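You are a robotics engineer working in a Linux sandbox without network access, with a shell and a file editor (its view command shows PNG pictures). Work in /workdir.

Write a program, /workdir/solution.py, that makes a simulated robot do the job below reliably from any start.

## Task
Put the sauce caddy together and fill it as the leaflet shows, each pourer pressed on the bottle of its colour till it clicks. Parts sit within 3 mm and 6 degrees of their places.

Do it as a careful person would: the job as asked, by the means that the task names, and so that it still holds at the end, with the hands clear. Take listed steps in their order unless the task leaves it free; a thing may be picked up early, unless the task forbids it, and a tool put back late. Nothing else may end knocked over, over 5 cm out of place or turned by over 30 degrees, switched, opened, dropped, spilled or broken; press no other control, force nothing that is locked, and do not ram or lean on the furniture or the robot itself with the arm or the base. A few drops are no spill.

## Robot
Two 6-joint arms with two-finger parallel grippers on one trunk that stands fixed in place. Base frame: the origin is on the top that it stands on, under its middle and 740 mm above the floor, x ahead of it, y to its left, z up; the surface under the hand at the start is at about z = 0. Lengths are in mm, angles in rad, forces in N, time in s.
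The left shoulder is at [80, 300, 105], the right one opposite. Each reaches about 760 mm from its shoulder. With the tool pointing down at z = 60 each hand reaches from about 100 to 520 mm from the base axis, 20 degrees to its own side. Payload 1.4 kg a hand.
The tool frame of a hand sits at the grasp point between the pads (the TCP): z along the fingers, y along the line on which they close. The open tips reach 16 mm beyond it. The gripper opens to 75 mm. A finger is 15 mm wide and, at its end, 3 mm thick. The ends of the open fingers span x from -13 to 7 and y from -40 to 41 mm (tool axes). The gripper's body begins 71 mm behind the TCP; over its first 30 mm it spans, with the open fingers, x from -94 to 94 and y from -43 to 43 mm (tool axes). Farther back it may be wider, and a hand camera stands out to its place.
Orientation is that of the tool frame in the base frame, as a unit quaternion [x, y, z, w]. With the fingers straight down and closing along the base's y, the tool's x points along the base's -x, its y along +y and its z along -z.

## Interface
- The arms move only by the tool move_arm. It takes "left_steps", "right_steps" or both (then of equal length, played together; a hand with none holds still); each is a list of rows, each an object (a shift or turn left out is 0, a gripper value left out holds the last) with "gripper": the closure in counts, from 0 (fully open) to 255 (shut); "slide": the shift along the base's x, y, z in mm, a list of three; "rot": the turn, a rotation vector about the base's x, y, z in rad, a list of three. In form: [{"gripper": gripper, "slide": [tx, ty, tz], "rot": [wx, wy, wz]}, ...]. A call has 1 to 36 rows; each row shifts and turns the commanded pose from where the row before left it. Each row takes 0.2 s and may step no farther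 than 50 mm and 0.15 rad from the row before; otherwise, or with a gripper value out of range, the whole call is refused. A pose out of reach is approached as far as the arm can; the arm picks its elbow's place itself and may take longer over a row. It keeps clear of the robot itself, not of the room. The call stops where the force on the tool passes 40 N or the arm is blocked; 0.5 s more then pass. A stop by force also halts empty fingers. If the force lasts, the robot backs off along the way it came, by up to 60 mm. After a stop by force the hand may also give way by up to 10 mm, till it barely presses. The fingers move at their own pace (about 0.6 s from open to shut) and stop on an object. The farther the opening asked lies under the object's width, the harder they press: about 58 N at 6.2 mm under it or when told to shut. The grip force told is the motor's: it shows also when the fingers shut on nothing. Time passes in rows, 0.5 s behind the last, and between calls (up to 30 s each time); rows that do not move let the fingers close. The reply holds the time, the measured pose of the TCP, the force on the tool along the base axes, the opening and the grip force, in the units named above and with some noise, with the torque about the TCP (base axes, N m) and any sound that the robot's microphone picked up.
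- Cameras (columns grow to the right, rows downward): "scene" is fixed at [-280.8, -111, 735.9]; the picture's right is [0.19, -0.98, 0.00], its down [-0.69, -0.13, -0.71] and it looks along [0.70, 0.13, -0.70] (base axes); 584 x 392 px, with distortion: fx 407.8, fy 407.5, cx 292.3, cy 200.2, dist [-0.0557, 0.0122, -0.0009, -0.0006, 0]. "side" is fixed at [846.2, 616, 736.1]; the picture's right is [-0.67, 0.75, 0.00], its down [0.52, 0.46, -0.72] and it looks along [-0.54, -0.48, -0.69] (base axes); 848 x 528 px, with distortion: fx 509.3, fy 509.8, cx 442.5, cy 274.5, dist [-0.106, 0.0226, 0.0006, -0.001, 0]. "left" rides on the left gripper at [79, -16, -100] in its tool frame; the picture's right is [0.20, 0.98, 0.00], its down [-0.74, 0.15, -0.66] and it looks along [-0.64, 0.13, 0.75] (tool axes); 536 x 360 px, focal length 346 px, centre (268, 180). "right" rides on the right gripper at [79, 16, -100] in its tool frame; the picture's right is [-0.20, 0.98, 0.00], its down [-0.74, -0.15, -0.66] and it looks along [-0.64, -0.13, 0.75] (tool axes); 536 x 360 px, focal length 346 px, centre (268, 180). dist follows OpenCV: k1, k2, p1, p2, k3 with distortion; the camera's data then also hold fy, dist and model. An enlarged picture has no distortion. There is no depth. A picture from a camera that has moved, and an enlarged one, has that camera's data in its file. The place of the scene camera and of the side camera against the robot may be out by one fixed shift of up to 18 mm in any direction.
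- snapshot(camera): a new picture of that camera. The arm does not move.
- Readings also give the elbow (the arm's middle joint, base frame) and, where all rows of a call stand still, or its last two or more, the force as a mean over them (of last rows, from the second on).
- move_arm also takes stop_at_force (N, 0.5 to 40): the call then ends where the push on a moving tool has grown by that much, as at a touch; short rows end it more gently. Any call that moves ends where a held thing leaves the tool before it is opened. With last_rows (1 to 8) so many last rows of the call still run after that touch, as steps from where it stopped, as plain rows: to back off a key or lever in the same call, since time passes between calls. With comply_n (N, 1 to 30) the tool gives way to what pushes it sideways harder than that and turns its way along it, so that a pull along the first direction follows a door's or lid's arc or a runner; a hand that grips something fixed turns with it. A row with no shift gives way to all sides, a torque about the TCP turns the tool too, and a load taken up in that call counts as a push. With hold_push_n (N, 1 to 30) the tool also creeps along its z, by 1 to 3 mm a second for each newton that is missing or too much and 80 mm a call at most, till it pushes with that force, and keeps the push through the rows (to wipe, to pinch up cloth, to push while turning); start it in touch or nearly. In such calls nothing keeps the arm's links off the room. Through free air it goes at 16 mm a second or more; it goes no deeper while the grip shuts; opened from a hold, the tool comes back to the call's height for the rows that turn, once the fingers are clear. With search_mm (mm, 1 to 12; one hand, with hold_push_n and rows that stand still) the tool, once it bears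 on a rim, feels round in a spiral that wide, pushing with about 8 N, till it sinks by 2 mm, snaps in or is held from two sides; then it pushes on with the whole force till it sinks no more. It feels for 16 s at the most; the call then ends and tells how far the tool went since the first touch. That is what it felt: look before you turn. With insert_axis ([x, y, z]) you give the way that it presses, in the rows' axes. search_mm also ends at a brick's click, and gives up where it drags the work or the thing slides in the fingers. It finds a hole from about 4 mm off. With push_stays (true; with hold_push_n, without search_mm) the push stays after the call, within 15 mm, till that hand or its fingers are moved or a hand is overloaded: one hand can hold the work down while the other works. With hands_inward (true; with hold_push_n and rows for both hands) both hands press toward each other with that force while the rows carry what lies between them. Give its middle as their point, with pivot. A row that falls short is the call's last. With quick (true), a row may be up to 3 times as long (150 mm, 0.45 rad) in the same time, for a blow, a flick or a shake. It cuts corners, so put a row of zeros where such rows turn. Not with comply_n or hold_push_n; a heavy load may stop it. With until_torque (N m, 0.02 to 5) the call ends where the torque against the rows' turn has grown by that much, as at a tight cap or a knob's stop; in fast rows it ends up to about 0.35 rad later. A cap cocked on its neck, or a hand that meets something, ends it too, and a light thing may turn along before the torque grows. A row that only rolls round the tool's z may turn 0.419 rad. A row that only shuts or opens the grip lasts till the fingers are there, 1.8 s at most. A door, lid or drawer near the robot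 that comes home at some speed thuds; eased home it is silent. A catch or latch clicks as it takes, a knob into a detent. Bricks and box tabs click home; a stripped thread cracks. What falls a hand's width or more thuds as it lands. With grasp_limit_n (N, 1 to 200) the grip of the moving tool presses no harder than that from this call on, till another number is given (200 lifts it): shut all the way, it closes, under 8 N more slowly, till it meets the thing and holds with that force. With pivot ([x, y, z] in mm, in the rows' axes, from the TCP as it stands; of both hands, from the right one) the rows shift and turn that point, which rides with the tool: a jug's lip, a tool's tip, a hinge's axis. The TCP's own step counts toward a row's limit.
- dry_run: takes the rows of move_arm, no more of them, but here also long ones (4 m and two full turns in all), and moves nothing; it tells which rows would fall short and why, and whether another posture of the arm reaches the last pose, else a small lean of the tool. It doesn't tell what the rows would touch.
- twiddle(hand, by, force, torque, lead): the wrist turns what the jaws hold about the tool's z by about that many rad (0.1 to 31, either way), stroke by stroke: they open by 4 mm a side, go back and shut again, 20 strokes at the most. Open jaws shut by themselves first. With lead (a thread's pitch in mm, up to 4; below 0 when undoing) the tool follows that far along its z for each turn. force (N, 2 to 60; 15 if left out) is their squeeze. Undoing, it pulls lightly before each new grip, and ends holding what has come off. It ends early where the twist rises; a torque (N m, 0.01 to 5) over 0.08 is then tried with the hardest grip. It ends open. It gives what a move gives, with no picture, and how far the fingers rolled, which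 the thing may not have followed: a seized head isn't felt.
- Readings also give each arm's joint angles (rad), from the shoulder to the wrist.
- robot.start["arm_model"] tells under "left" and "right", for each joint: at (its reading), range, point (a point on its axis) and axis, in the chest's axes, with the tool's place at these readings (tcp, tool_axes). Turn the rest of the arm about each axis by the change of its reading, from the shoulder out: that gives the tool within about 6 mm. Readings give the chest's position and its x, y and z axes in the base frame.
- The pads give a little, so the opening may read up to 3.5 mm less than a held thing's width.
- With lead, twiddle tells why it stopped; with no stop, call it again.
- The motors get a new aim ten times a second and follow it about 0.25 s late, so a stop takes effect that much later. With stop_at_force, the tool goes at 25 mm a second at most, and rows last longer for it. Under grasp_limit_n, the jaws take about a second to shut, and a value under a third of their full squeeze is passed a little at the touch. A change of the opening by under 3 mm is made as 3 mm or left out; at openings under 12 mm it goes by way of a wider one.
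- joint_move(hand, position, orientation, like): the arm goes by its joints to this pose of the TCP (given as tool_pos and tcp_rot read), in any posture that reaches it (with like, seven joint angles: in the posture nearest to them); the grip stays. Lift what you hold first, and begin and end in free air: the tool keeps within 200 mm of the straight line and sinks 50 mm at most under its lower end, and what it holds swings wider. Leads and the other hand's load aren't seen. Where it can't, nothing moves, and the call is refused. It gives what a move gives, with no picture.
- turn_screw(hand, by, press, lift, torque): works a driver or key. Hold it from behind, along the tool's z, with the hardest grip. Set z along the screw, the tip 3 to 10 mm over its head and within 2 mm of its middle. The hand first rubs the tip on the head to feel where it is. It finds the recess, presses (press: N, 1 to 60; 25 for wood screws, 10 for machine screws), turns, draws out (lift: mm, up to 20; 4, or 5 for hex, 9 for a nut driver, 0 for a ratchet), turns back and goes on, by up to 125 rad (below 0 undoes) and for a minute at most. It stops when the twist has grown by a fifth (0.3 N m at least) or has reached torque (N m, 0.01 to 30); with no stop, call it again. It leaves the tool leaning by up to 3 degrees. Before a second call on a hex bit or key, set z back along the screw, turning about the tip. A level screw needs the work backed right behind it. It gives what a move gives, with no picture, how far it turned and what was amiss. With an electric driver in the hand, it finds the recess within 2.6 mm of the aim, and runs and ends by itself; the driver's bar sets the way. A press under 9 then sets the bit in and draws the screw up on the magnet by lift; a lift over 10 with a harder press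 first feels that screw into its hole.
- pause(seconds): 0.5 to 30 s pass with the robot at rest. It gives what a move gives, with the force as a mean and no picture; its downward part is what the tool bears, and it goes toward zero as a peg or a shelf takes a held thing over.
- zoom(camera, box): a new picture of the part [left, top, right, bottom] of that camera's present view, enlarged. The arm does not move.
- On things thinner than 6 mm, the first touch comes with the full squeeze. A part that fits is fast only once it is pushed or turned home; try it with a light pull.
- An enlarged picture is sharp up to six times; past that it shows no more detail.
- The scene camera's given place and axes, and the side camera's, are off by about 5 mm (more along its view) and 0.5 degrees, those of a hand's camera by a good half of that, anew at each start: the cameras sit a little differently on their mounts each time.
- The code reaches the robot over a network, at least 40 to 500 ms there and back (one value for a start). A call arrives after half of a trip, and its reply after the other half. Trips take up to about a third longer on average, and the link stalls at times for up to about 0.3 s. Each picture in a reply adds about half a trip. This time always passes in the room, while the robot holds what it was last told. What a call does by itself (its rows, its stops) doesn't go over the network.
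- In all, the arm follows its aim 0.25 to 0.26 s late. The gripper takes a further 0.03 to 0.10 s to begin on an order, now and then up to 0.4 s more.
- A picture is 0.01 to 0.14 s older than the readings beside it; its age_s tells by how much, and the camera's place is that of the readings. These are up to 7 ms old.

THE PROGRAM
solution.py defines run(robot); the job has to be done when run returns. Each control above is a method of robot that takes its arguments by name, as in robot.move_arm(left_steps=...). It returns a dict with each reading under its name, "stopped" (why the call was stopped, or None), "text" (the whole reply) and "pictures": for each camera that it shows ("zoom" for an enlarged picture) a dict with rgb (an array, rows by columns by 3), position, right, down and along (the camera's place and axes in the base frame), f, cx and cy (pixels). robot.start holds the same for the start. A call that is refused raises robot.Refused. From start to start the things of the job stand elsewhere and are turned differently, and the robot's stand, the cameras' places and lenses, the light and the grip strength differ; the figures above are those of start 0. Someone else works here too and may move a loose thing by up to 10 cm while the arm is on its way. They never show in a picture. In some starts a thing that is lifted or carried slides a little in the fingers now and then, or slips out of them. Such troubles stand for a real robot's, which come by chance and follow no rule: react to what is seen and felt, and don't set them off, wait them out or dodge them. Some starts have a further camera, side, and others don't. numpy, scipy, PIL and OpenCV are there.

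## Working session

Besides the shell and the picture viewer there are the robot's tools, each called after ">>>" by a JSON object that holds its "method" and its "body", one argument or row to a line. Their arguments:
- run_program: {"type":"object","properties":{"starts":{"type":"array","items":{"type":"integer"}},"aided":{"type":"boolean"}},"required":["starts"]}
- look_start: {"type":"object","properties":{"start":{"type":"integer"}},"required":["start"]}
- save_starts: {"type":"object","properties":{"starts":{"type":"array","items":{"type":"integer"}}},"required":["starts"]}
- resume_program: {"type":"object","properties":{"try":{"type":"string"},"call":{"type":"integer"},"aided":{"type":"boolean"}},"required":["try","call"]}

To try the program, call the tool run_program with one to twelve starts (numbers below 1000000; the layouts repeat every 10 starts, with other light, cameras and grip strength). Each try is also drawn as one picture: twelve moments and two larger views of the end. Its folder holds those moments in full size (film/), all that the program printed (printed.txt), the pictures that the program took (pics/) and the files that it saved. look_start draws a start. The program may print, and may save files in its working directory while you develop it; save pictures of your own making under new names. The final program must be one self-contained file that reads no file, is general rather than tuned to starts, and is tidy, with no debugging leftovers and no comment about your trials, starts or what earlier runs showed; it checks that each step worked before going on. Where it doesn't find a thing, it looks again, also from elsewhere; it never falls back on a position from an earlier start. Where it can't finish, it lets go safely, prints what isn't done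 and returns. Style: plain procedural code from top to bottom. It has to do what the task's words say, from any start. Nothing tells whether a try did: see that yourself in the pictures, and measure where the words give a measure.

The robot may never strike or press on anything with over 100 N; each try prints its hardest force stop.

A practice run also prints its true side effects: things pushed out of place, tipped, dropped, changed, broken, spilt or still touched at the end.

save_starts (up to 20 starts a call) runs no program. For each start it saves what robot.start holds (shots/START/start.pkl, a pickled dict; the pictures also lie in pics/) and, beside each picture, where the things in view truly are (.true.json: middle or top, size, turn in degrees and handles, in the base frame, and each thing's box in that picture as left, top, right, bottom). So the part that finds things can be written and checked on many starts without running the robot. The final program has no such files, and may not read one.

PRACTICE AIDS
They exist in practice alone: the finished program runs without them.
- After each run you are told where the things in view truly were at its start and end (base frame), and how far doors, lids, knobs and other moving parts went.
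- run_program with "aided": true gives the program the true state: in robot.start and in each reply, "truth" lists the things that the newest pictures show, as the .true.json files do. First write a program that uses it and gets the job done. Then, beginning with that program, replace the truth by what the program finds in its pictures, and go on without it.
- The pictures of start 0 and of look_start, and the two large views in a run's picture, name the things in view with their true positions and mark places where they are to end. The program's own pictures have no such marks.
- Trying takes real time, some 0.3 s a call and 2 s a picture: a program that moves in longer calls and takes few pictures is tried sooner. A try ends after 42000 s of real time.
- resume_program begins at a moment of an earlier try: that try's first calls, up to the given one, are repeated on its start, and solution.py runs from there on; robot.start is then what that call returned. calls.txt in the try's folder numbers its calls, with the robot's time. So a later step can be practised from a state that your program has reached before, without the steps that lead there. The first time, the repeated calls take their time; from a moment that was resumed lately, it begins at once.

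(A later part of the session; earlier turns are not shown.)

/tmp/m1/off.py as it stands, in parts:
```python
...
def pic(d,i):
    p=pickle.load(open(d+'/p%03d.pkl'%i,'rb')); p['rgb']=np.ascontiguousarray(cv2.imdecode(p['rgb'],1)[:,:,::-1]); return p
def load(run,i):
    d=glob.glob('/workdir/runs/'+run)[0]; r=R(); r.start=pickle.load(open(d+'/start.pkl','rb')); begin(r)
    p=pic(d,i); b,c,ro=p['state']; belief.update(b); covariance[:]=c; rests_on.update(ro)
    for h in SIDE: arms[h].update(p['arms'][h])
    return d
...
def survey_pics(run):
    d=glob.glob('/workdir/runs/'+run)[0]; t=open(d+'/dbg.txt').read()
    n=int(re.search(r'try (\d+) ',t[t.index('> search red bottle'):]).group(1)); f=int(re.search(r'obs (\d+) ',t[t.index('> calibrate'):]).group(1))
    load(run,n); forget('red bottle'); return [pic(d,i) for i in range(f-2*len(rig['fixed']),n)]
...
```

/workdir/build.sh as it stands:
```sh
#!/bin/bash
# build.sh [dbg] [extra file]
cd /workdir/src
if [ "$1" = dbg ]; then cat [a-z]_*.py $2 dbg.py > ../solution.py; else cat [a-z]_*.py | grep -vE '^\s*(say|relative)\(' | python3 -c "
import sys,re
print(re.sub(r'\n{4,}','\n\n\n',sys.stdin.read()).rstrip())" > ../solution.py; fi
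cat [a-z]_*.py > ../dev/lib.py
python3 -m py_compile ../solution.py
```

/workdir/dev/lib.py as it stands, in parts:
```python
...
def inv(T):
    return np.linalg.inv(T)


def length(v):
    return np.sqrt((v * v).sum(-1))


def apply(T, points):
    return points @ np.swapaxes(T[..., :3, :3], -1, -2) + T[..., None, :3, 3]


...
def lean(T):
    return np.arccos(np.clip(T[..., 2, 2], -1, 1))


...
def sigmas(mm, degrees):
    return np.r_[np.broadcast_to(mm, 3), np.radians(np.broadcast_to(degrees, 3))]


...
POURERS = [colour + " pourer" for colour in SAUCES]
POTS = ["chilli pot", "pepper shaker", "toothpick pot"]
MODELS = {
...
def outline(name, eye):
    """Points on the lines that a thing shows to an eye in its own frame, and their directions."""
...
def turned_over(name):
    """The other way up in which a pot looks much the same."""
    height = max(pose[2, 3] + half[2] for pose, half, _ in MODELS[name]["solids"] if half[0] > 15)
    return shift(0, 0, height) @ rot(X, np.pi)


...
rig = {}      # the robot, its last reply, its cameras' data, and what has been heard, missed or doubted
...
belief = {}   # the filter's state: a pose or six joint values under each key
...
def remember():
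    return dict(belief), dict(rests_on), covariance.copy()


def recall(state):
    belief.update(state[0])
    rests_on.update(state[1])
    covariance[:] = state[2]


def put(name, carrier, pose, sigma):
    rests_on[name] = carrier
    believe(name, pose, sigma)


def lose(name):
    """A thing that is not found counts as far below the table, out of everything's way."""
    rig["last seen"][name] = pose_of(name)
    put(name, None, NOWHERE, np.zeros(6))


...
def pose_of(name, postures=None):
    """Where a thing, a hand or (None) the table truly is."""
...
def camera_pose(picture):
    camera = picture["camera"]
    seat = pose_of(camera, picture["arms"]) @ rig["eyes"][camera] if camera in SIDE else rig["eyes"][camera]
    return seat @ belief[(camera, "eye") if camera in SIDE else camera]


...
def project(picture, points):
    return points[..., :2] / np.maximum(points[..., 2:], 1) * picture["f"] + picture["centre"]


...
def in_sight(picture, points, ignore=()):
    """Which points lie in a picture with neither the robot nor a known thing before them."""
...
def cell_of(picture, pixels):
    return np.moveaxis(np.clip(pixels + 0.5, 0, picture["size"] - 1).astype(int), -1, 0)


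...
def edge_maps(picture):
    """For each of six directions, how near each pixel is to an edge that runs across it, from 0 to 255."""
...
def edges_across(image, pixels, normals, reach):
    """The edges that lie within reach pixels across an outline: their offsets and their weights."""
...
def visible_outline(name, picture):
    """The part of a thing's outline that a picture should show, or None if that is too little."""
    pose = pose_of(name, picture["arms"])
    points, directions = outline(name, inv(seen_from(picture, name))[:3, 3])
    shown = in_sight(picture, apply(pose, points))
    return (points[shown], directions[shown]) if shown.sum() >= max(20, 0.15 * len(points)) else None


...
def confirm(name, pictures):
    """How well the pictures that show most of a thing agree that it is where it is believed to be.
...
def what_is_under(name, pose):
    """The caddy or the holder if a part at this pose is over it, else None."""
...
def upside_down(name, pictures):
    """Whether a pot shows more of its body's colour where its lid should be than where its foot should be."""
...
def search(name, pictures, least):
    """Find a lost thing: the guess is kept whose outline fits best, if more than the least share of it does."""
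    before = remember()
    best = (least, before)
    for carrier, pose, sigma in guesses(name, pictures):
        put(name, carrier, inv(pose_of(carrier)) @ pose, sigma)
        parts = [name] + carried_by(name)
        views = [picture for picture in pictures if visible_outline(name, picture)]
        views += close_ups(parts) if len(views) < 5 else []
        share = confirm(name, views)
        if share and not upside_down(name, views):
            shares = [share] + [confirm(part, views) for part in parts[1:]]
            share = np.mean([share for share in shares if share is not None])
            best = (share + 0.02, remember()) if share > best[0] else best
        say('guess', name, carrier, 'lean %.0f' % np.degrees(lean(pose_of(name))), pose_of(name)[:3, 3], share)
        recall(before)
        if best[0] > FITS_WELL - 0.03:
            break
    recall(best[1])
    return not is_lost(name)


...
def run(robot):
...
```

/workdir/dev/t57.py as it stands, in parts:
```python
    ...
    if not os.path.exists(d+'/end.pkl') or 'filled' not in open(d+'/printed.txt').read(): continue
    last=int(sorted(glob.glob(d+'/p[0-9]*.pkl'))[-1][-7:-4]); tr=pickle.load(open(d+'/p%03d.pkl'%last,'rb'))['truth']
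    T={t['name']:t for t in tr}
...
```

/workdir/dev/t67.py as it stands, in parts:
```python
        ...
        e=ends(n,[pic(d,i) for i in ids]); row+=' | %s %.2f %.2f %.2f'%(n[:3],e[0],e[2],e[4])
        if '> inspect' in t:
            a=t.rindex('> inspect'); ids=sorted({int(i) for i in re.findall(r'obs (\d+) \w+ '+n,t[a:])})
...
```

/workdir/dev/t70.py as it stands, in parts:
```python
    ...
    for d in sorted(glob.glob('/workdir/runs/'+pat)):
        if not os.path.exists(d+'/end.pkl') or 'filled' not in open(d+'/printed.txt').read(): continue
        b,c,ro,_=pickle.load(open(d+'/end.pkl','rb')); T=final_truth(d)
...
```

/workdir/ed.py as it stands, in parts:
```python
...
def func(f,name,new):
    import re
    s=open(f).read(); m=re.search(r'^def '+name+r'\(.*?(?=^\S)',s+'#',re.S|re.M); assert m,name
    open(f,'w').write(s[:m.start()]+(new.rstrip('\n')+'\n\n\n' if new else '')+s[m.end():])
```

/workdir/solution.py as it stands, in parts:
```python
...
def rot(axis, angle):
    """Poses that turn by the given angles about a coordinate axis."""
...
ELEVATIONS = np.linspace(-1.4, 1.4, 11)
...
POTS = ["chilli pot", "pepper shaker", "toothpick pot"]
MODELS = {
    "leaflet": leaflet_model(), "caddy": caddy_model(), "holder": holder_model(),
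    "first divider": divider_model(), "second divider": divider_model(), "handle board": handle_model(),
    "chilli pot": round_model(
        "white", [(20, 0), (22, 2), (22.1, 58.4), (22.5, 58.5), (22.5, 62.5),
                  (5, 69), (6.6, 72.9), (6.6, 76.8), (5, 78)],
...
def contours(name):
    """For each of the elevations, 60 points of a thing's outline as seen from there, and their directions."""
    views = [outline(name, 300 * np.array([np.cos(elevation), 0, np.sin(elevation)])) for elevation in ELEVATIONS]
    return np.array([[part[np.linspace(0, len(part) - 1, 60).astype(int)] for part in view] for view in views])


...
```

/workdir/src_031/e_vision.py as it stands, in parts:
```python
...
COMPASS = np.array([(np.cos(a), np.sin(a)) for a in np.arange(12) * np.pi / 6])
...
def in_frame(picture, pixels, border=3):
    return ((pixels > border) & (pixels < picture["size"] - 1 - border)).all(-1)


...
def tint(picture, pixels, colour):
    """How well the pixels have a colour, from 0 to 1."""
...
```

View /workdir/m.png

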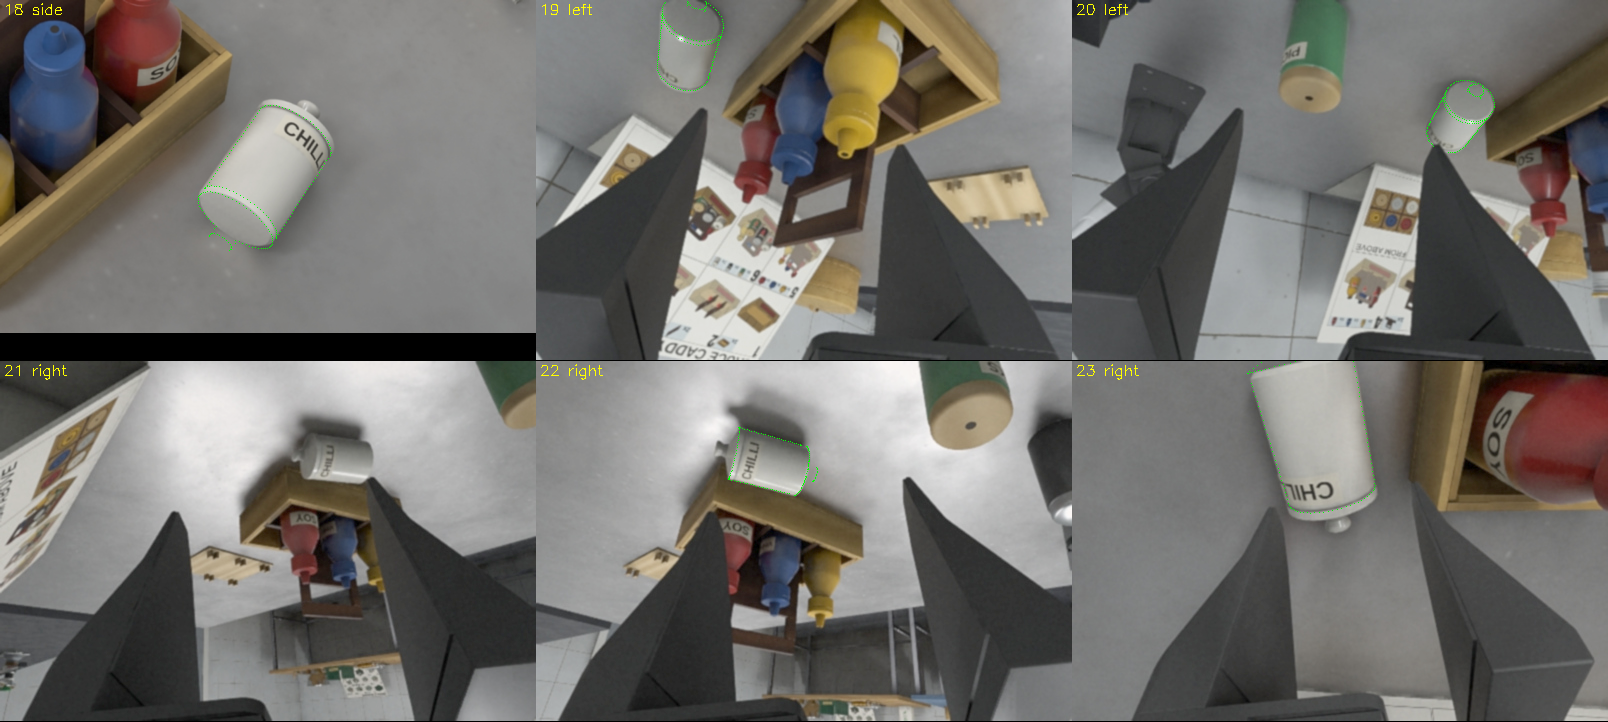

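```bash
cd /workdir; grep -n "def turned_over" -A6 src/*.py | cut -d- -f3- | head -8; grep -n "^FITS" src/*.py; grep -n "def confirm" -A22 src/e_vision.py; ls runs/026_*/drop_*pot*.pkl runs/026_*/drop_*shaker*.pkl; ls dev/gt*.pkl | wc -l; ls -t dev/t*.py | head -12 | tr '\n' ' '; grep -l "drop_" dev/*.py | tr '\n' ' '
```

```text
src/b_things.py:208:def turned_over(name):
    """The other way up in which a pot looks much the same."""
    height = max(pose[2, 3] + half[2] for pose, half, _ in MODELS[name]["solids"] if half[0] > 15)
    return shift(0, 0, height) @ rot(X, np.pi)


def width_at(name, grasp):
src/e_vision.py:21:FITS, FITS_WELL = 0.5, 0.75
285:def confirm(name, pictures):
286-    """How well the pictures that show most of a thing agree that it is where it is believed to be.
287-
288-    Gives the share of its outline that fits; 0 if they don't agree, and then nothing is learnt; None if none can tell.
289-    """
290-    def detail(picture):
291-        lines = visible_outline(name, picture)
292-        return len(lines[0]) * min(picture["f"] / length(seen_from(picture, name)[:3, 3]), 2) if lines else 0
293-
294-    before = remember()
295-    shares = [observe(name, picture) for picture in sorted(pictures, key=detail, reverse=True)[:8]]
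296-    shares = [share for share in shares if share is not None]
297-    if not shares:
298-        return None
299-    if np.mean(shares + [FITS - 0.08]) > FITS:
300-        return np.mean(shares)
301-    recall(before)
302-    return 0.0
303-
304-
305-def adjust(names, pictures, spread):
306-    """Find the errors of the rig and the poses of these things anew, so that they agree with all the pictures at once.
307-
runs/026_start10/drop_chilli_pot.pkl
runs/026_start10/drop_pepper_shaker.pkl
runs/026_start10/drop_toothpick_pot.pkl
runs/026_start12/drop_chilli_pot.pkl
runs/026_start12/drop_pepper_shaker.pkl
runs/026_start12/drop_toothpick_pot.pkl
runs/026_start13/drop_chilli_pot.pkl
runs/026_start13/drop_pepper_shaker.pkl
runs/026_start13/drop_toothpick_pot.pkl
runs/026_start14/drop_chilli_pot.pkl
runs/026_start14/drop_pepper_shaker.pkl
runs/026_start14/drop_toothpick_pot.pkl
runs/026_start15/drop_chilli_pot.pkl
runs/026_start15/drop_pepper_shaker.pkl
runs/026_start15/drop_toothpick_pot.pkl
runs/026_start16/drop_chilli_pot.pkl
40
dev/t71.py dev/t70.py dev/t68.py dev/t67.py dev/t66.py dev/t65.py dev/t64.py dev/t63.py dev/t62.py dev/t61.py dev/t60.py dev/t59.py dev/t51.py dev/t52.py dev/t53.py dev/t54.py 
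```

```bash
cd /workdir/dev; cat t54.py; ls gt*.pkl | head -3; python3 -c "
import pickle
print(pickle.load(open('gt00.pkl','rb')))" 2>&1 | tail -8
```

```text
# kinematic recovery from the true poses of the drop samples
from mock import *
half=int(sys.argv[1]); F=sorted(glob.glob('/workdir/runs/026_*/drop_*.pkl')); only=[int(a) for a in sys.argv[2:] if a.isdigit()]
plans=[]
def say2(*a):
    t=' '.join(map(str,a))
    if a[0].startswith('plan') or a[0]=='SETBACK': plans.append(t.replace(name,'').replace('plan ','').replace('cost ','')[:60])
lib.say=say2; lib.recover=lambda: None
np.set_printoptions(precision=0)
for j,i in enumerate(only or range(len(F))):
    if j%2!=half: continue
    f=F[i]; D=pickle.load(open(f,'rb')); run=f.split('/')[-2]; d=load(run,D['ids'][3]-1); name=D['name']; rig['unknown']=[]
    gt=pickle.load(open('gt%02d.pkl'%i,'rb')); c=what_is_under(name,gt); put(name,c,inv(pose_of(c))@gt,sigmas(1,1))
    R_=Mock(); rig['robot']=R_; log.clear(); plans.clear()
    for h in SIDE: arms[h]['aim']=R_.T[h]
    note(R_.reply()); t0=time.process_time(); res='OK'
    try:
        for _ in range(5):
            if misplacement(name)>.9: advance(name)
        if misplacement(name)>.9: res='UNDONE'
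    except Setback as s: res='FAIL %s'%s
    except Exception: res=traceback.format_exc()[-300:]
    print('%2d'%i,name[:10],'%.0f'%np.degrees(lean(gt)),c,res,'cpu %.0f'%(time.process_time()-t0),'|',' ; '.join(plans)[:170],log[:2],flush=True)
gt00.pkl
gt01.pkl
gt02.pkl
[[-1.25085408e-02  9.99335808e-01  3.42268738e-02  1.15187105e+02]
 [ 3.28188046e-03  3.42703981e-02 -9.99407209e-01  1.24965862e+02]
 [-9.99916379e-01 -1.23887973e-02 -3.70837333e-03  2.18581006e+01]
 [ 0.00000000e+00  0.00000000e+00  0.00000000e+00  1.00000000e+00]]
```

```bash
cd /workdir/dev; cat > t72.py <<'E'
# both ways up of fallen pots: shares, and what the whole search gives
import sys,time
from off import *
half=int(sys.argv[1]); F=sorted(glob.glob('/workdir/runs/026_*/drop_*.pkl'))
lib.say=lambda *a:None; lib.close_ups=lambda n:[]
S=[(i,f) for i,f in enumerate(F) if 'pot' in f or 'shaker' in f]
for j,(i,f) in enumerate(S+[(-1,None)]):
    if j%2!=half: continue
    if f:
        D=pickle.load(open(f,'rb')); run=f.split('/')[-2]; d=load(run,D['ids'][3]-1); name=D['name']; gt=pickle.load(open('gt%02d.pkl'%i,'rb')); last=D['last']
        pics=[pic(d,k) for k in range(D['ids'][0],D['ids'][3])]
    else:
        name='chilli pot'; d=load('035_start25',23); gt=pose_of(name)@turned_over(name); last=gt; d=load('035_start25',22); pics=[pic(d,k) for k in range(5,23)]
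    rig['unknown']=[]; rig['last seen'][name]=last; b=remember(); out=[]
    for P in (gt,gt@turned_over(name)):
        c=what_is_under(name,P); put(name,c,inv(pose_of(c))@P,sigmas(3,6)); views=[p for p in pics if visible_outline(name,p)]
        s=confirm(name,views); out.append('%.2f%s'%(s or 0,'U' if s and upside_down(name,views) else ' ')); recall(b)
    res=[]
    for seed in range(3):
        ok=search(name,pics,0.69)
        res.append('-' if not ok else 'ok' if lean(inv(gt)@pose_of(name))<0.3 else 'REV' if lean(inv(gt)@pose_of(name))>2.8 else '??'); recall(b)
    print('%2d'%i,name[:6],'lean %3.0f'%np.degrees(lean(gt)),*out,*res,flush=True)
E
cat ../two.sh; cd ..; timeout 570 ./two.sh t72.py | sort -k2,2 -k1n
```

```text
#!/bin/bash
# two.sh script [args]: run halves 0 and 1 in parallel
cd /workdir/dev; s=$1; shift
OMP_NUM_THREADS=1 python3 $s 0 "$@" > /tmp/a.txt 2>&1 & OMP_NUM_THREADS=1 python3 $s 1 "$@" > /tmp/b.txt 2>&1; wait; cat /tmp/a.txt /tmp/b.txt
-1 chilli lean  86 0.67  0.60  ok ok ok
 0 chilli lean  90 0.77  0.67  ok ok -
12 chilli lean   0 0.76  0.81  ok ok ok
18 chilli lean  89 0.77  0.53  ok ok ok
24 chilli lean   0 0.76  0.79  ok ok ok
30 chilli lean  89 0.80  0.72  ok ok REV
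36 chilli lean  90 0.78  0.79  ok ok ok
 3 pepper lean  90 0.79  0.80  ok ok ok
13 pepper lean  91 0.76  0.72U ok ok ok
19 pepper lean   0 0.80  0.83U ok ok ok
25 pepper lean  91 0.77  0.62  ok ok ok
31 pepper lean  91 0.78  0.52U ok ok ok
 5 toothp lean  90 0.81  0.68U ok ok ok
15 toothp lean  90 0.80  0.54  ok ok ok
21 toothp lean   0 0.83  0.80  ok ok ok
27 toothp lean  90 0.79  0.71U ok ok ok
33 toothp lean  90 0.79  0.64U ok ok ok
```

```bash
cd /workdir; sed -n '95,284p' src/e_vision.py; grep -n "def contour_likeness" -A20 src/e_vision.py | cut -d- -f2-; sed -n 143,152p src/b_things.py
```

```text
        gaps = length(centres - eye)
        ahead = rays @ (centres - eye).T / depth
        hit = (gaps ** 2 - ahead ** 2 < radii ** 2) & (ahead > 0) & (ahead < depth) & (gaps > radii + 15)
        clear &= ~hit.any(1)
    for solid in STAND + solids_of([name for name in rests_on if name not in ignore], picture["arms"]):
        offset, size = solid[0][:3, 3] - eye, length(solid[1])
        near = clear & (offset @ offset - (rays @ offset / depth[:, 0]) ** 2 < size ** 2)
        if near.any():
            clear[near] = ~shadowed(eye + rays[near], eye, solid)
    shown[shown] = clear
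    return shown


def cell_of(picture, pixels):
    return np.moveaxis(np.clip(pixels + 0.5, 0, picture["size"] - 1).astype(int), -1, 0)


def tint(picture, pixels, colour):
    """How well the pixels have a colour, from 0 to 1."""
    column, row = cell_of(picture, pixels)
    tone = tones(picture["rgb"][row, column]) - picture["grey"]
    if colour in HUES:
        hue = np.array(HUES[colour])
        strength = tone[..., :2] @ hue / (hue @ hue)
        stray = length(tone[..., :2] - strength[..., None] * hue) / (0.05 + 0.09 * length(hue))
        return np.exp(-0.5 * (stray ** 2 + (np.log(np.maximum(strength, 0.01)) / 0.3) ** 2))
    level = (tone[..., 2] - 0.1) / 0.35 if colour == "white" else (-tone[..., 2] - 0.25) / 0.45
    return np.clip(level, 0, 1) * np.exp(-0.5 * (length(tone[..., :2]) / 0.15) ** 2)


def edge_maps(picture):
    """For each of six directions, how near each pixel is to an edge that runs across it, from 0 to 255."""
    if "edges" not in picture:
        level = np.log(picture["rgb"].mean(-1, dtype="f4") + 20)
        slopes = np.stack([cv2.Sobel(level, -1, *order) for order in ((1, 0), (0, 1))], -1) / 4
        parts = abs(slopes @ COMPASS[:6].T.astype("f4"))
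        across = np.maximum(parts - 1.5 * np.roll(parts, 3, -1), 0) ** 2
        strength = (255 * across / (across + 0.045 ** 2)).astype("u1")
        picture["edges"] = cv2.GaussianBlur(cv2.dilate(strength, np.ones((5, 5))), (0, 0), 2)
    return picture["edges"]


def contour_likeness(name, picture, poses):
    """How much of a thing's outline has edges along it, and not across it."""
    eyes = -(poses[:, None, :3, 3] @ poses[:, :3, :3])[:, 0]
    elevations = np.arcsin(eyes[:, 2] / length(eyes))
    points, directions = np.moveaxis(contours(name)[abs(elevations[:, None] - ELEVATIONS).argmin(1)], 1, 0)
    facing = poses @ rot(Z, np.arctan2(eyes[:, 1], eyes[:, 0]) * ("profile" in MODELS[name]))
    pixels = project(picture, apply(facing, points))
    tangents = project(picture, apply(facing, points + directions)) - pixels
    way = np.round(np.arctan2(tangents[..., 1], tangents[..., 0]) * 6 / np.pi).astype(int)
    column, row = cell_of(picture, pixels)
    maps = edge_maps(picture)
    lengthwise, crosswise = maps[row, column, (way + 3) % 6] / 255, maps[row, column, way % 6] / 255
    return ((lengthwise - crosswise) * in_frame(picture, pixels)).mean(1)


def likeness(name, picture, poses, shown=slice(None), margin=0.3):
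    """How much of a thing's colour there is within its outline and not round it; white is told by its contour."""
    model = MODELS[name]
    if model["colour"] == "white" and "profile" in model:
        return 2 * np.maximum(contour_likeness(name, picture, poses), 0) ** 2
    pixels = project(picture, apply(poses, model["paint"]))
    middle = pixels.mean(1, keepdims=True)
    reach = (pixels - middle) @ COMPASS.T
    rim = np.take_along_axis(pixels, reach.argmax(1)[..., None], 1)
    halo = rim + COMPASS * (2 + margin * reach.max(1).min(1))[:, None, None]
    shares = []
    for spots in ((middle + (1 - margin / 2) * (pixels - middle))[:, shown], halo):
        counted = in_frame(picture, spots)
        shares.append((tint(picture, spots, model["colour"]) * counted).sum(1) / (counted.sum(1) + 1))
    return shares[0] * (1 - shares[1]) ** (2 if "profile" in model else 1)


def roughly_aligned(name, picture, pose, spread):
    """The pose, among those that are likely, at which a thing best covers its colour."""
    shown = in_sight(picture, apply(pose_of(name, picture["arms"]), MODELS[name]["paint"]), [name])
    root, best = np.linalg.cholesky(spread), np.zeros(6)
    for scale, margin in ((1.3, 0.3), (0.5, 0.1), (0.25, 0.03), (0.15, 0.03)):
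        tries = best + scale * chance.normal(size=(400, 6))
        scores = likeness(name, picture, pose @ from_step(tries @ root.T), shown, margin) - 0.004 * (tries ** 2).sum(1)
        best = tries[np.argsort(-scores)[:6]].mean(0)
    return pose @ from_step(root @ best)


def edges_across(image, pixels, normals, reach):
    """The edges that lie within reach pixels across an outline: their offsets and their weights."""
    steps = np.arange(-reach - 2, reach + 3)
    strip = 0
    for aside in (-1.5, 0, 1.5):
        spots = pixels[:, None] + normals[:, None] * steps[:, None] + aside * normals[:, None, ::-1] * (1, -1)
        colours = cv2.remap(image, spots.astype("f4"), None, cv2.INTER_LINEAR, borderMode=cv2.BORDER_REPLICATE)
        strip = strip + colours / np.float32(3)
    change = strip[:, 2:] - strip[:, :-2]
    grey = change.mean(-1)
    size = np.sqrt(grey ** 2 + 2 * length(change - grey[..., None]) ** 2)
    before, here, after = size[:, :-2], size[:, 1:-1], size[:, 2:]
    offsets = steps[2:-2] + np.clip(0.5 * (before - after) / np.minimum(before - 2 * here + after, -1e-6), -0.5, 0.5)
    contrast = here * ((here >= before) & (here > after)) / (strip[:, 2:-2].mean(-1) + 20)
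    return offsets, contrast ** 2 / (contrast ** 2 + 0.06 ** 2)


def visible_outline(name, picture):
    """The part of a thing's outline that a picture should show, or None if that is too little."""
    pose = pose_of(name, picture["arms"])
    points, directions = outline(name, inv(seen_from(picture, name))[:3, 3])
    shown = in_sight(picture, apply(pose, points))
    return (points[shown], directions[shown]) if shown.sum() >= max(20, 0.15 * len(points)) else None


def fit_outline(name, picture, points, directions, spread):
    """Fit a thing's outline to the edges of a picture, from several first guesses.

    Gives its pose against the camera, the inverse covariance of that,
    and the share of the outline that lies on edges.
    """
    def geometry(T):
        inside = apply(T, points)
        pixels = project(picture, inside)
        tangents = project(picture, apply(T, points + 0.1 * directions)) - pixels
        normals = tangents[:, ::-1] * (1, -1) / (length(tangents)[:, None] + 1e-9)
        pull = np.c_[normals, -(normals * inside[:, :2]).sum(1) / inside[:, 2]] * picture["f"] / inside[:, 2:]
        pull = pull @ T[:3, :3]
        return pixels, normals, np.c_[pull, np.cross(points, pull)]

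    def descend(pose, widest):
        for width in np.r_[np.geomspace(max(widest, 1.5 * finest), finest, 5), finest]:
            pixels, normals, slopes = geometry(pose)
            offsets, strengths = edges_across(picture["rgb"], pixels, normals, int(2.5 * width + 2))
            strengths *= in_frame(picture, pixels)[:, None]
            step, drift = np.zeros(6), to_step(inv(expected) @ pose)
            for _ in range(3):
                claims = strengths * np.exp(-0.5 * ((offsets - (slopes @ step)[:, None]) / width) ** 2)
                support = claims.sum(1) / (claims.sum(1) + 0.15)
                targets = (claims * offsets).sum(1) / (claims.sum(1) + 1e-9)
                weighted = slopes.T * support * min(0.5, 60 / len(points)) / width ** 2
                step = np.linalg.solve(weighted @ slopes + prior, weighted @ targets - prior @ drift)
            pose = pose @ from_step(step)
        drift = to_step(inv(expected) @ pose)
        return support.mean() - 0.002 * drift @ prior @ drift, drift, weighted @ slopes, support.mean()

    first = expected = seen_from(picture, name)
    pixel_mm = np.median(apply(expected, points)[:, 2]) / picture["f"]
    motion = geometry(expected)[2].T @ geometry(expected)[2] / len(points)  # pixels squared for a step
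    blur, prior, finest = np.sqrt(np.trace(motion @ spread)), np.linalg.inv(3 * spread), np.hypot(0.8, 0.3 / pixel_mm)
    rough = blur > max(4, 2.5 / pixel_mm)
    if rough:
        first = roughly_aligned(name, picture, expected, spread)
    best = descend(first, 1.5 * min(blur, max(3, 3 / pixel_mm)))
    for _ in range(40 if rough else 4):
        if best[3] < (0.85 if rough else 0.82):
            size = chance.uniform(1, np.clip(blur * pixel_mm, 4, 6)) / pixel_mm
            jump = chance.multivariate_normal(np.zeros(6), np.linalg.inv(motion / size ** 2 + prior / 2))
            rival = descend(expected @ from_step(best[1] + jump), chance.uniform(1, 3) / pixel_mm)
            best = rival if rival[0] > best[0] else best
    _, drift, information, support = best
    unpulled = np.linalg.solve(information + 1e-2 * prior, prior @ drift)
    return expected @ from_step(drift + unpulled), information, support


def fit_noise(name, picture, points):
    """The covariance that every fit has; a thing's distance shows only in its size."""
    middle = points.mean(0)
    depth = np.r_[0.15 * (middle - inv(seen_from(picture, name))[:3, 3]) / length(points - middle).mean(), 0, 0, 0]
    return FIT_FLOOR + np.outer(depth, depth)


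def observe(name, picture):
    """Look for a thing where it is believed to be, and learn from it if it is there.

    Gives the share of its outline that fits, or None if the picture can't tell.
    """
    lines = picture and visible_outline(name, picture)
    if not lines:
        return None
    if picture["camera"] in SIDE:
        age_slack(picture["camera"], picture["arms"][picture["camera"]]["q"])
    slope = sensitivity(picture, name)
    spread = slope @ covariance @ slope.T + fit_noise(name, picture, lines[0])
    pose, information, support = fit_outline(name, picture, *lines, spread)
    miss = to_step(inv(seen_from(picture, name)) @ pose)
    weight = information @ np.linalg.inv(np.eye(6) + spread @ information)
    if miss @ weight @ miss > 30:
        return min(support, FITS - 0.15)
    if support > FITS:
        absorb(slope, miss, weight)
    return support



137:def contour_likeness(name, picture, poses):
    """How much of a thing's outline has edges along it, and not across it."""
    eyes = -(poses[:, None, :3, 3] @ poses[:, :3, :3])[:, 0]
    elevations = np.arcsin(eyes[:, 2] / length(eyes))
    points, directions = np.moveaxis(contours(name)[abs(elevations[:, None] - ELEVATIONS).argmin(1)], 1, 0)
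    facing = poses @ rot(Z, np.arctan2(eyes[:, 1], eyes[:, 0]) * ("profile" in MODELS[name]))
    pixels = project(picture, apply(facing, points))
    tangents = project(picture, apply(facing, points + directions)) - pixels
    way = np.round(np.arctan2(tangents[..., 1], tangents[..., 0]) * 6 / np.pi).astype(int)
    column, row = cell_of(picture, pixels)
    maps = edge_maps(picture)
    lengthwise, crosswise = maps[row, column, (way + 3) % 6] / 255, maps[row, column, way % 6] / 255
    return ((lengthwise - crosswise) * in_frame(picture, pixels)).mean(1)


def likeness(name, picture, poses, shown=slice(None), margin=0.3):
    """How much of a thing's colour there is within its outline and not round it; white is told by its contour."""
    model = MODELS[name]
    if model["colour"] == "white" and "profile" in model:
        return 2 * np.maximum(contour_likeness(name, picture, poses), 0) ** 2
    pixels = project(picture, apply(poses, model["paint"]))
    "pepper shaker": round_model(
        "black", [(20, 0), (21.9, 1.8), (21.9, 66.5), (21.2, 67), (21.2, 72.5), (20.2, 74.3), (17, 76.5), (8, 78.5)],
        [1, 2], [(22, 0, 66), (21, 65, 73), (17, 73, 76.5)], 44, painted=60),
    "toothpick pot": round_model(
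        "green", [(20, 0), (22, 1.8), (21.8, 60.2), (21.6, 60.3), (21.5, 68.7), (19.5, 70.5), (2.75, 70.5)],
        [1, 2, 6], [(21.7, 0, 68), (20, 68, 70)], 44, painted=60),
}
for sauce in SAUCES:
    MODELS[sauce + " bottle"] = round_model(
        sauce, [(20, 0), (21.9, 2), (21.9, 66.7), (9.9, 88.8), (10, 102.5), (8.5, 104.2), (6.75, 104.2)],
```

```bash
cd /workdir/dev; cat > t73.py <<'E'
# knob test on the chilli pot
import sys,time
from off import *
F=sorted(glob.glob('/workdir/runs/026_*/drop_*.pkl'))
lib.say=lambda *a:None; lib.close_ups=lambda n:[]
def knob(name,pictures,turn):
    out=[]
    for picture in pictures:
        pose=pose_of(name,picture['arms'])@turn; T=inv(camera_pose(picture))@pose
        points,directions=outline(name,inv(T)[:3,3])
        k=(points[:,2]>68)&in_sight(picture,apply(pose,points))
        if k.sum()<5: continue
        px=project(picture,apply(T,points[k])); tg=project(picture,apply(T,points[k]+directions[k]))-px
        way=np.round(np.arctan2(tg[:,1],tg[:,0])*6/np.pi).astype(int); c,r=cell_of(picture,px); m=edge_maps(picture)
        nr=tg[:,::-1]*(1,-1)/length(tg)[:,None]
        o,s=edges_across(picture['rgb'],px,nr,2)
        out.append((k.sum(),picture['f']/length(T[:3,3]),(m[r,c,(way+3)%6]/255).mean(),(m[r,c,way%6]/255).mean(),s.max(1).mean()))
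    return np.array(out).reshape(-1,5)
def cases():
    for i,f in enumerate(F):
        if 'chilli' in f:
            D=pickle.load(open(f,'rb')); run=f.split('/')[-2]; d=load(run,D['ids'][3]-1); gt=pickle.load(open('gt%02d.pkl'%i,'rb'))
            yield i,gt,[pic(d,k) for k in range(D['ids'][0],D['ids'][3])]
    d=load('035_start25',23); gt=pose_of(name)@turned_over(name); d=load('035_start25',22); yield -1,gt,[pic(d,k) for k in range(5,23)]
name='chilli pot'
for i,gt,pics in cases():
    rig['unknown']=[]; b=remember()
    for tag,P in (('true',gt),('rev ',gt@turned_over(name))):
        c=what_is_under(name,P); put(name,c,inv(pose_of(c))@P,sigmas(3,6)); views=[p for p in pics if visible_outline(name,p)]
        s=confirm(name,views); o=[]
        for turn in (np.eye(4),turned_over(name)):
            K=knob(name,views,turn); w=K[:,0]*np.minimum(K[:,1],2)
            o.append('n%d w%4.0f %s'%(len(K),w.sum(),(w@K[:,2:]/(w.sum()+1e-9)).round(2)))
        print('%2d'%i,tag,'lean %3.0f %.2f'%(np.degrees(lean(pose_of(name))),s or 0),'|',o[0],'|',o[1],flush=True); recall(b)
E
python3 t73.py
```

```text
 0 true lean  90 0.77 | n9 w 205 [0.78 0.7  0.84] | n6 w 179 [0.21 0.07 0.13]
 0 rev  lean  92 0.67 | n6 w 125 [0.09 0.08 0.08] | n5 w 130 [0.85 0.63 0.93]
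12 true lean   0 0.76 | n15 w 455 [0.77 0.39 0.78] | n1 w  11 [0.59 0.25 0.49]
12 rev  lean 179 0.81 | n1 w  12 [0.61 0.25 0.49] | n15 w 478 [0.75 0.36 0.77]
18 true lean  89 0.72 | n7 w 139 [0.75 0.58 0.84] | n13 w 321 [0.15 0.17 0.14]
18 rev  lean 100 0.52 | n13 w 251 [0.23 0.19 0.24] | n8 w 172 [0.72 0.55 0.71]
24 true lean   0 0.76 | n12 w 397 [0.75 0.37 0.69] | n3 w  40 [0.36 0.38 0.45]
24 rev  lean 179 0.79 | n3 w  42 [0.37 0.37 0.53] | n12 w 410 [0.77 0.36 0.75]
30 true lean  88 0.74 | n3 w  36 [0.89 0.62 0.92] | n6 w 121 [0.28 0.42 0.31]
30 rev  lean  94 0.72 | n6 w 112 [0.31 0.44 0.35] | n3 w  37 [0.85 0.69 0.71]
36 true lean  90 0.78 | n9 w 174 [0.8  0.66 0.89] | n2 w  28 [0.54 0.49 0.31]
36 rev  lean  91 0.79 | n3 w  23 [0.62 0.49 0.78] | n7 w 180 [0.76 0.61 0.89]
-1 true lean  89 0.80 | n12 w 199 [0.78 0.64 0.79] | n13 w 284 [0.27 0.25 0.27]
-1 rev  lean  94 0.63 | n9 w 202 [0.3  0.24 0.3 ] | n11 w 210 [0.67 0.44 0.61]
```

```bash
cd /workdir; cat ed.py | head -30; cat > e_tmp.py <<'E'
from ed import *
func('e_vision.py','contour_likeness','''def edges_at(picture, poses, points, directions):
    """How near each point of an outline is to an edge that runs along it, and to one that runs across it."""
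    pixels = project(picture, apply(poses, points))
    tangents = project(picture, apply(poses, points + directions)) - pixels
    way = np.round(np.arctan2(tangents[..., 1], tangents[..., 0]) * 6 / np.pi).astype(int)
    column, row = cell_of(picture, pixels)
    return [edge_maps(picture)[row, column, (way + turn) % 6] / 255 * in_frame(picture, pixels) for turn in (3, 0)]


def contour_likeness(name, picture, poses):
    """How much of a thing's outline has edges along it, and not across it."""
    eyes = -(poses[:, None, :3, 3] @ poses[:, :3, :3])[:, 0]
    elevations = np.arcsin(eyes[:, 2] / length(eyes))
    points, directions = np.moveaxis(contours(name)[abs(elevations[:, None] - ELEVATIONS).argmin(1)], 1, 0)
    facing = poses @ rot(Z, np.arctan2(eyes[:, 1], eyes[:, 0]) * ("profile" in MODELS[name]))
    lengthwise, crosswise = edges_at(picture, facing, points, directions)
    return (lengthwise - crosswise).mean(1)
''')
func('e_vision.py','upside_down','''def knob_marks(name, picture, pose):
    """For the points in sight of the outline of a pot's knob, how near they are to edges."""
    seen = inv(camera_pose(picture)) @ pose
    points, directions = outline(name, inv(seen)[:3, 3])
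    knob = (points[:, 2] > 68) & in_sight(picture, apply(pose, points))
    return edges_at(picture, seen, points[knob], directions[knob])[0]


def foot_marks(name, picture, pose):
    """For the points in sight of a pot's foot, how well they have its body's colour, which the lid has not."""
    rings = ((22.3, 5), (22.3, 8), (14, -2.5), (8, -2.5))
    spots = apply(pose, np.vstack([np.c_[radius * COMPASS, np.full(12, z)] for radius, z in rings]))
    pixels = project(picture, apply(inv(camera_pose(picture)), spots[in_sight(picture, spots)]))
    return tint(picture, pixels, MODELS[name]["colour"])


def upside_down(name, pictures):
    """Whether a pot that once went missing looks more as if it were the other way up."""
    if name not in POTS or name not in rig["last seen"]:
        return False
    white, amounts = MODELS[name]["colour"] == "white", []
    marks, unseen = (knob_marks, (30 * [0.3], 30 * [0.5])) if white else (foot_marks, (5 * [0.0], 5 * [0.42]))
    for turn, usual in zip((turned_over(name), np.eye(4)), unseen):
        found = [marks(name, picture, pose_of(name, picture["arms"]) @ turn) for picture in pictures]
        amounts.append(np.concatenate([usual, *found]).mean())
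    return amounts[0] > amounts[1]
''')
E
python3 e_tmp.py; ./build.sh dbg; cp solution_031.py solution.py; timeout 570 ./two.sh t72.py | sort -k2,2 -k1n
```

```text
import os
os.chdir('/workdir/src')
def sub(f,a,b):
    s=open(f).read(); assert s.count(a)==1,(f,a[:60],s.count(a)); open(f,'w').write(s.replace(a,b))
def func(f,name,new):
    import re
    s=open(f).read(); m=re.search(r'^def '+name+r'\(.*?(?=^\S)',s+'#',re.S|re.M); assert m,name
    open(f,'w').write(s[:m.start()]+(new.rstrip('\n')+'\n\n\n' if new else '')+s[m.end():])
-1 chilli lean  86 0.80  0.63U ok ok ok
 0 chilli lean  90 0.77  0.67U ok ok -
12 chilli lean   0 0.76  0.81U ok ok ok
18 chilli lean  89 0.77  0.53U ok ok ok
24 chilli lean   0 0.76  0.79U ok ok ok
30 chilli lean  89 0.80  0.72U ok ok ok
36 chilli lean  90 0.78  0.79U ok ok ok
 3 pepper lean  90 0.79  0.80  ok ok ok
13 pepper lean  91 0.76  0.72U ok ok ok
19 pepper lean   0 0.80  0.83U ok ok ok
25 pepper lean  91 0.77  0.62  ok ok ok
31 pepper lean  91 0.78  0.52U ok ok ok
 5 toothp lean  90 0.81  0.68U ok ok ok
15 toothp lean  90 0.80  0.54  ok ok ok
21 toothp lean   0 0.83  0.80  ok ok ok
27 toothp lean  90 0.79  0.71U ok ok ok
33 toothp lean  90 0.79  0.61U ok ok ok
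```

```bash
cd /workdir/dev; cat > t74.py <<'E'
# false alarms of upside_down in the final inspections; margins on fallen pots
import sys
from off import *
lib.say=lambda *a:None; lib.close_ups=lambda n:[]
def amounts(name,pictures):
    white=MODELS[name]['colour']=='white'
    marks, unseen = (knob_marks, (30 * [0.3], 30 * [0.5])) if white else (foot_marks, (5 * [0.0], 5 * [0.42]))
    o=[]
    for turn,usual in zip((turned_over(name),np.eye(4)),unseen):
        f=np.concatenate([[]]+[marks(name,p,pose_of(name,p['arms'])@turn) for p in pictures]); o.append('%.2f(%d)'%(np.r_[usual,f].mean(),len(f)))
    return '/'.join(o)+('U' if upside_down(name,pictures) else '')
if sys.argv[1]=='0':
  for d in sorted(glob.glob('/workdir/runs/034_*')+glob.glob('/workdir/runs/030_*')):
    t=open(d+'/dbg.txt').read()
    if '> inspect' not in t: continue
    s=t[t.rindex('> inspect'):]; ids=sorted({int(x) for x in re.findall(r'obs (\d+) ',s)})
    import os; last=max(int(f[-7:-4]) for f in glob.glob(d+'/p[0-9]*.pkl'))
    load(d.split('/')[-1],last); rig['unknown']=[]; b,c,ro,_=pickle.load(open(d+'/end.pkl','rb')); belief.update(b)
    pics=[pic(d,k) for k in range(ids[0],ids[-1]+1)]
    for n in POTS: rig['last seen'][n]=np.eye(4)
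    print(d[-11:],len(pics),*[amounts(n,pics) for n in POTS],flush=True)
else:
  for i,f in enumerate(sorted(glob.glob('/workdir/runs/026_*/drop_*.pkl'))):
    if 'shaker' not in f and 'tooth' not in f: continue
    D=pickle.load(open(f,'rb')); run=f.split('/')[-2]; d=load(run,D['ids'][3]-1); name=D['name']; gt=pickle.load(open('gt%02d.pkl'%i,'rb'))
    pics=[pic(d,k) for k in range(D['ids'][0],D['ids'][3])]; rig['unknown']=[]; rig['last seen'][name]=gt; b=remember(); out=[]
    for P in (gt,gt@turned_over(name)):
        c=what_is_under(name,P); put(name,c,inv(pose_of(c))@P,sigmas(3,6)); views=[p for p in pics if visible_outline(name,p)]
        s=confirm(name,views); out.append('%.2f %s'%(s or 0,amounts(name,views))); recall(b)
    print(i,name[:6],run[-2:],D['ids'],'lean %.0f'%np.degrees(lean(gt)),*out,sep='  ',flush=True)
E
cd ..; timeout 570 ./two.sh t74.py
```

```text
30_start131 8 0.30(0)/0.72(179) 0.17(175)/0.42(2) 0.00(193)/0.42(0)
30_start135 8 0.30(0)/0.79(124) 0.10(220)/0.42(0) 0.00(278)/0.42(0)
30_start150 8 0.30(0)/0.77(195) 0.34(229)/0.19(6)U 0.00(222)/0.21(5)
30_start151 8 0.30(0)/0.72(163) 0.20(109)/0.31(2) 0.00(125)/0.42(0)
30_start152 8 0.30(0)/0.75(153) 0.22(177)/0.42(0) 0.00(201)/0.19(6)
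30_start153 7 0.30(0)/0.79(158) 0.23(258)/0.21(5)U 0.00(254)/0.23(4)
30_start154 8 0.30(0)/0.73(115) 0.19(139)/0.42(0) 0.00(179)/0.42(0)
30_start155 8 0.30(0)/0.74(127) 0.09(269)/0.35(1) 0.00(263)/0.30(2)
30_start156 8 0.30(0)/0.83(194) 0.18(272)/0.42(0) 0.00(187)/0.42(0)
30_start157 8 0.30(0)/0.80(139) 0.15(241)/0.42(0) 0.00(233)/0.30(2)
30_start158 8 0.30(0)/0.83(181) 0.27(305)/0.42(0) 0.00(264)/0.42(0)
30_start159 7 0.30(0)/0.79(178) 0.21(252)/0.42(0) 0.00(221)/0.19(6)
034_start85 7 0.30(0)/0.73(102) 0.17(199)/0.30(2) 0.00(235)/0.42(0)
034_start90 7 0.30(0)/0.76(165) 0.23(185)/0.30(2) 0.00(169)/0.42(0)
034_start91 7 0.30(0)/0.65(102) 0.08(72)/0.42(0) 0.00(115)/0.42(0)
034_start92 7 0.30(0)/0.73(107) 0.22(98)/0.42(0) 0.00(150)/0.42(0)
034_start93 7 0.30(0)/0.81(133) 0.20(212)/0.42(0) 0.00(196)/0.42(0)
034_start94 7 0.30(0)/0.69(94) 0.18(76)/0.42(0) 0.00(130)/0.42(0)
034_start95 7 0.30(0)/0.75(127) 0.13(135)/0.42(0) 0.00(191)/0.30(2)
034_start96 7 0.30(0)/0.78(141) 0.22(186)/0.42(0) 0.00(164)/0.42(0)
034_start97 7 0.30(0)/0.79(118) 0.14(217)/0.26(3) 0.00(220)/0.35(1)
034_start98 7 0.30(0)/0.80(152) 0.26(235)/0.42(0) 0.00(212)/0.42(0)
034_start99 7 0.30(0)/0.78(163) 0.16(240)/0.21(5) 0.00(221)/0.30(2)
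3  pepper  10  [601, 613, 615, 620]  lean 90  0.79 0.10(314)/0.46(151)  0.80 0.06(173)/0.27(291)
5  toothp  10  [642, 654, 656, 662]  lean 90  0.80 0.00(272)/0.38(539)  0.63 0.20(536)/0.11(294)U
13  pepper  12  [225, 237, 239, 245]  lean 91  0.76 0.14(399)/0.58(331)  0.60 0.65(364)/0.13(377)U
15  toothp  12  [246, 258, 260, 266]  lean 90  0.80 0.00(298)/0.27(422)  0.56 0.07(391)/0.14(335)
19  pepper  13  [236, 248, 250, 256]  lean 0  0.80 0.07(606)/0.69(206)  0.83 0.48(223)/0.26(535)U
21  toothp  13  [257, 269, 271, 277]  lean 0  0.84 0.00(409)/0.30(2)  0.75 0.00(1)/0.11(415)
25  pepper  14  [184, 196, 198, 203]  lean 91  0.72 0.30(369)/0.52(272)  0.62 0.16(318)/0.37(353)
27  toothp  14  [204, 216, 218, 224]  lean 90  0.79 0.00(385)/0.47(278)  0.71 0.25(295)/0.10(368)U
31  pepper  15  [199, 210, 212, 218]  lean 91  0.78 0.10(216)/0.66(230)  0.69 0.50(233)/0.26(183)U
33  toothp  15  [219, 230, 232, 238]  lean 90  0.79 0.00(309)/0.67(451)  0.57 0.52(496)/0.13(311)U
```

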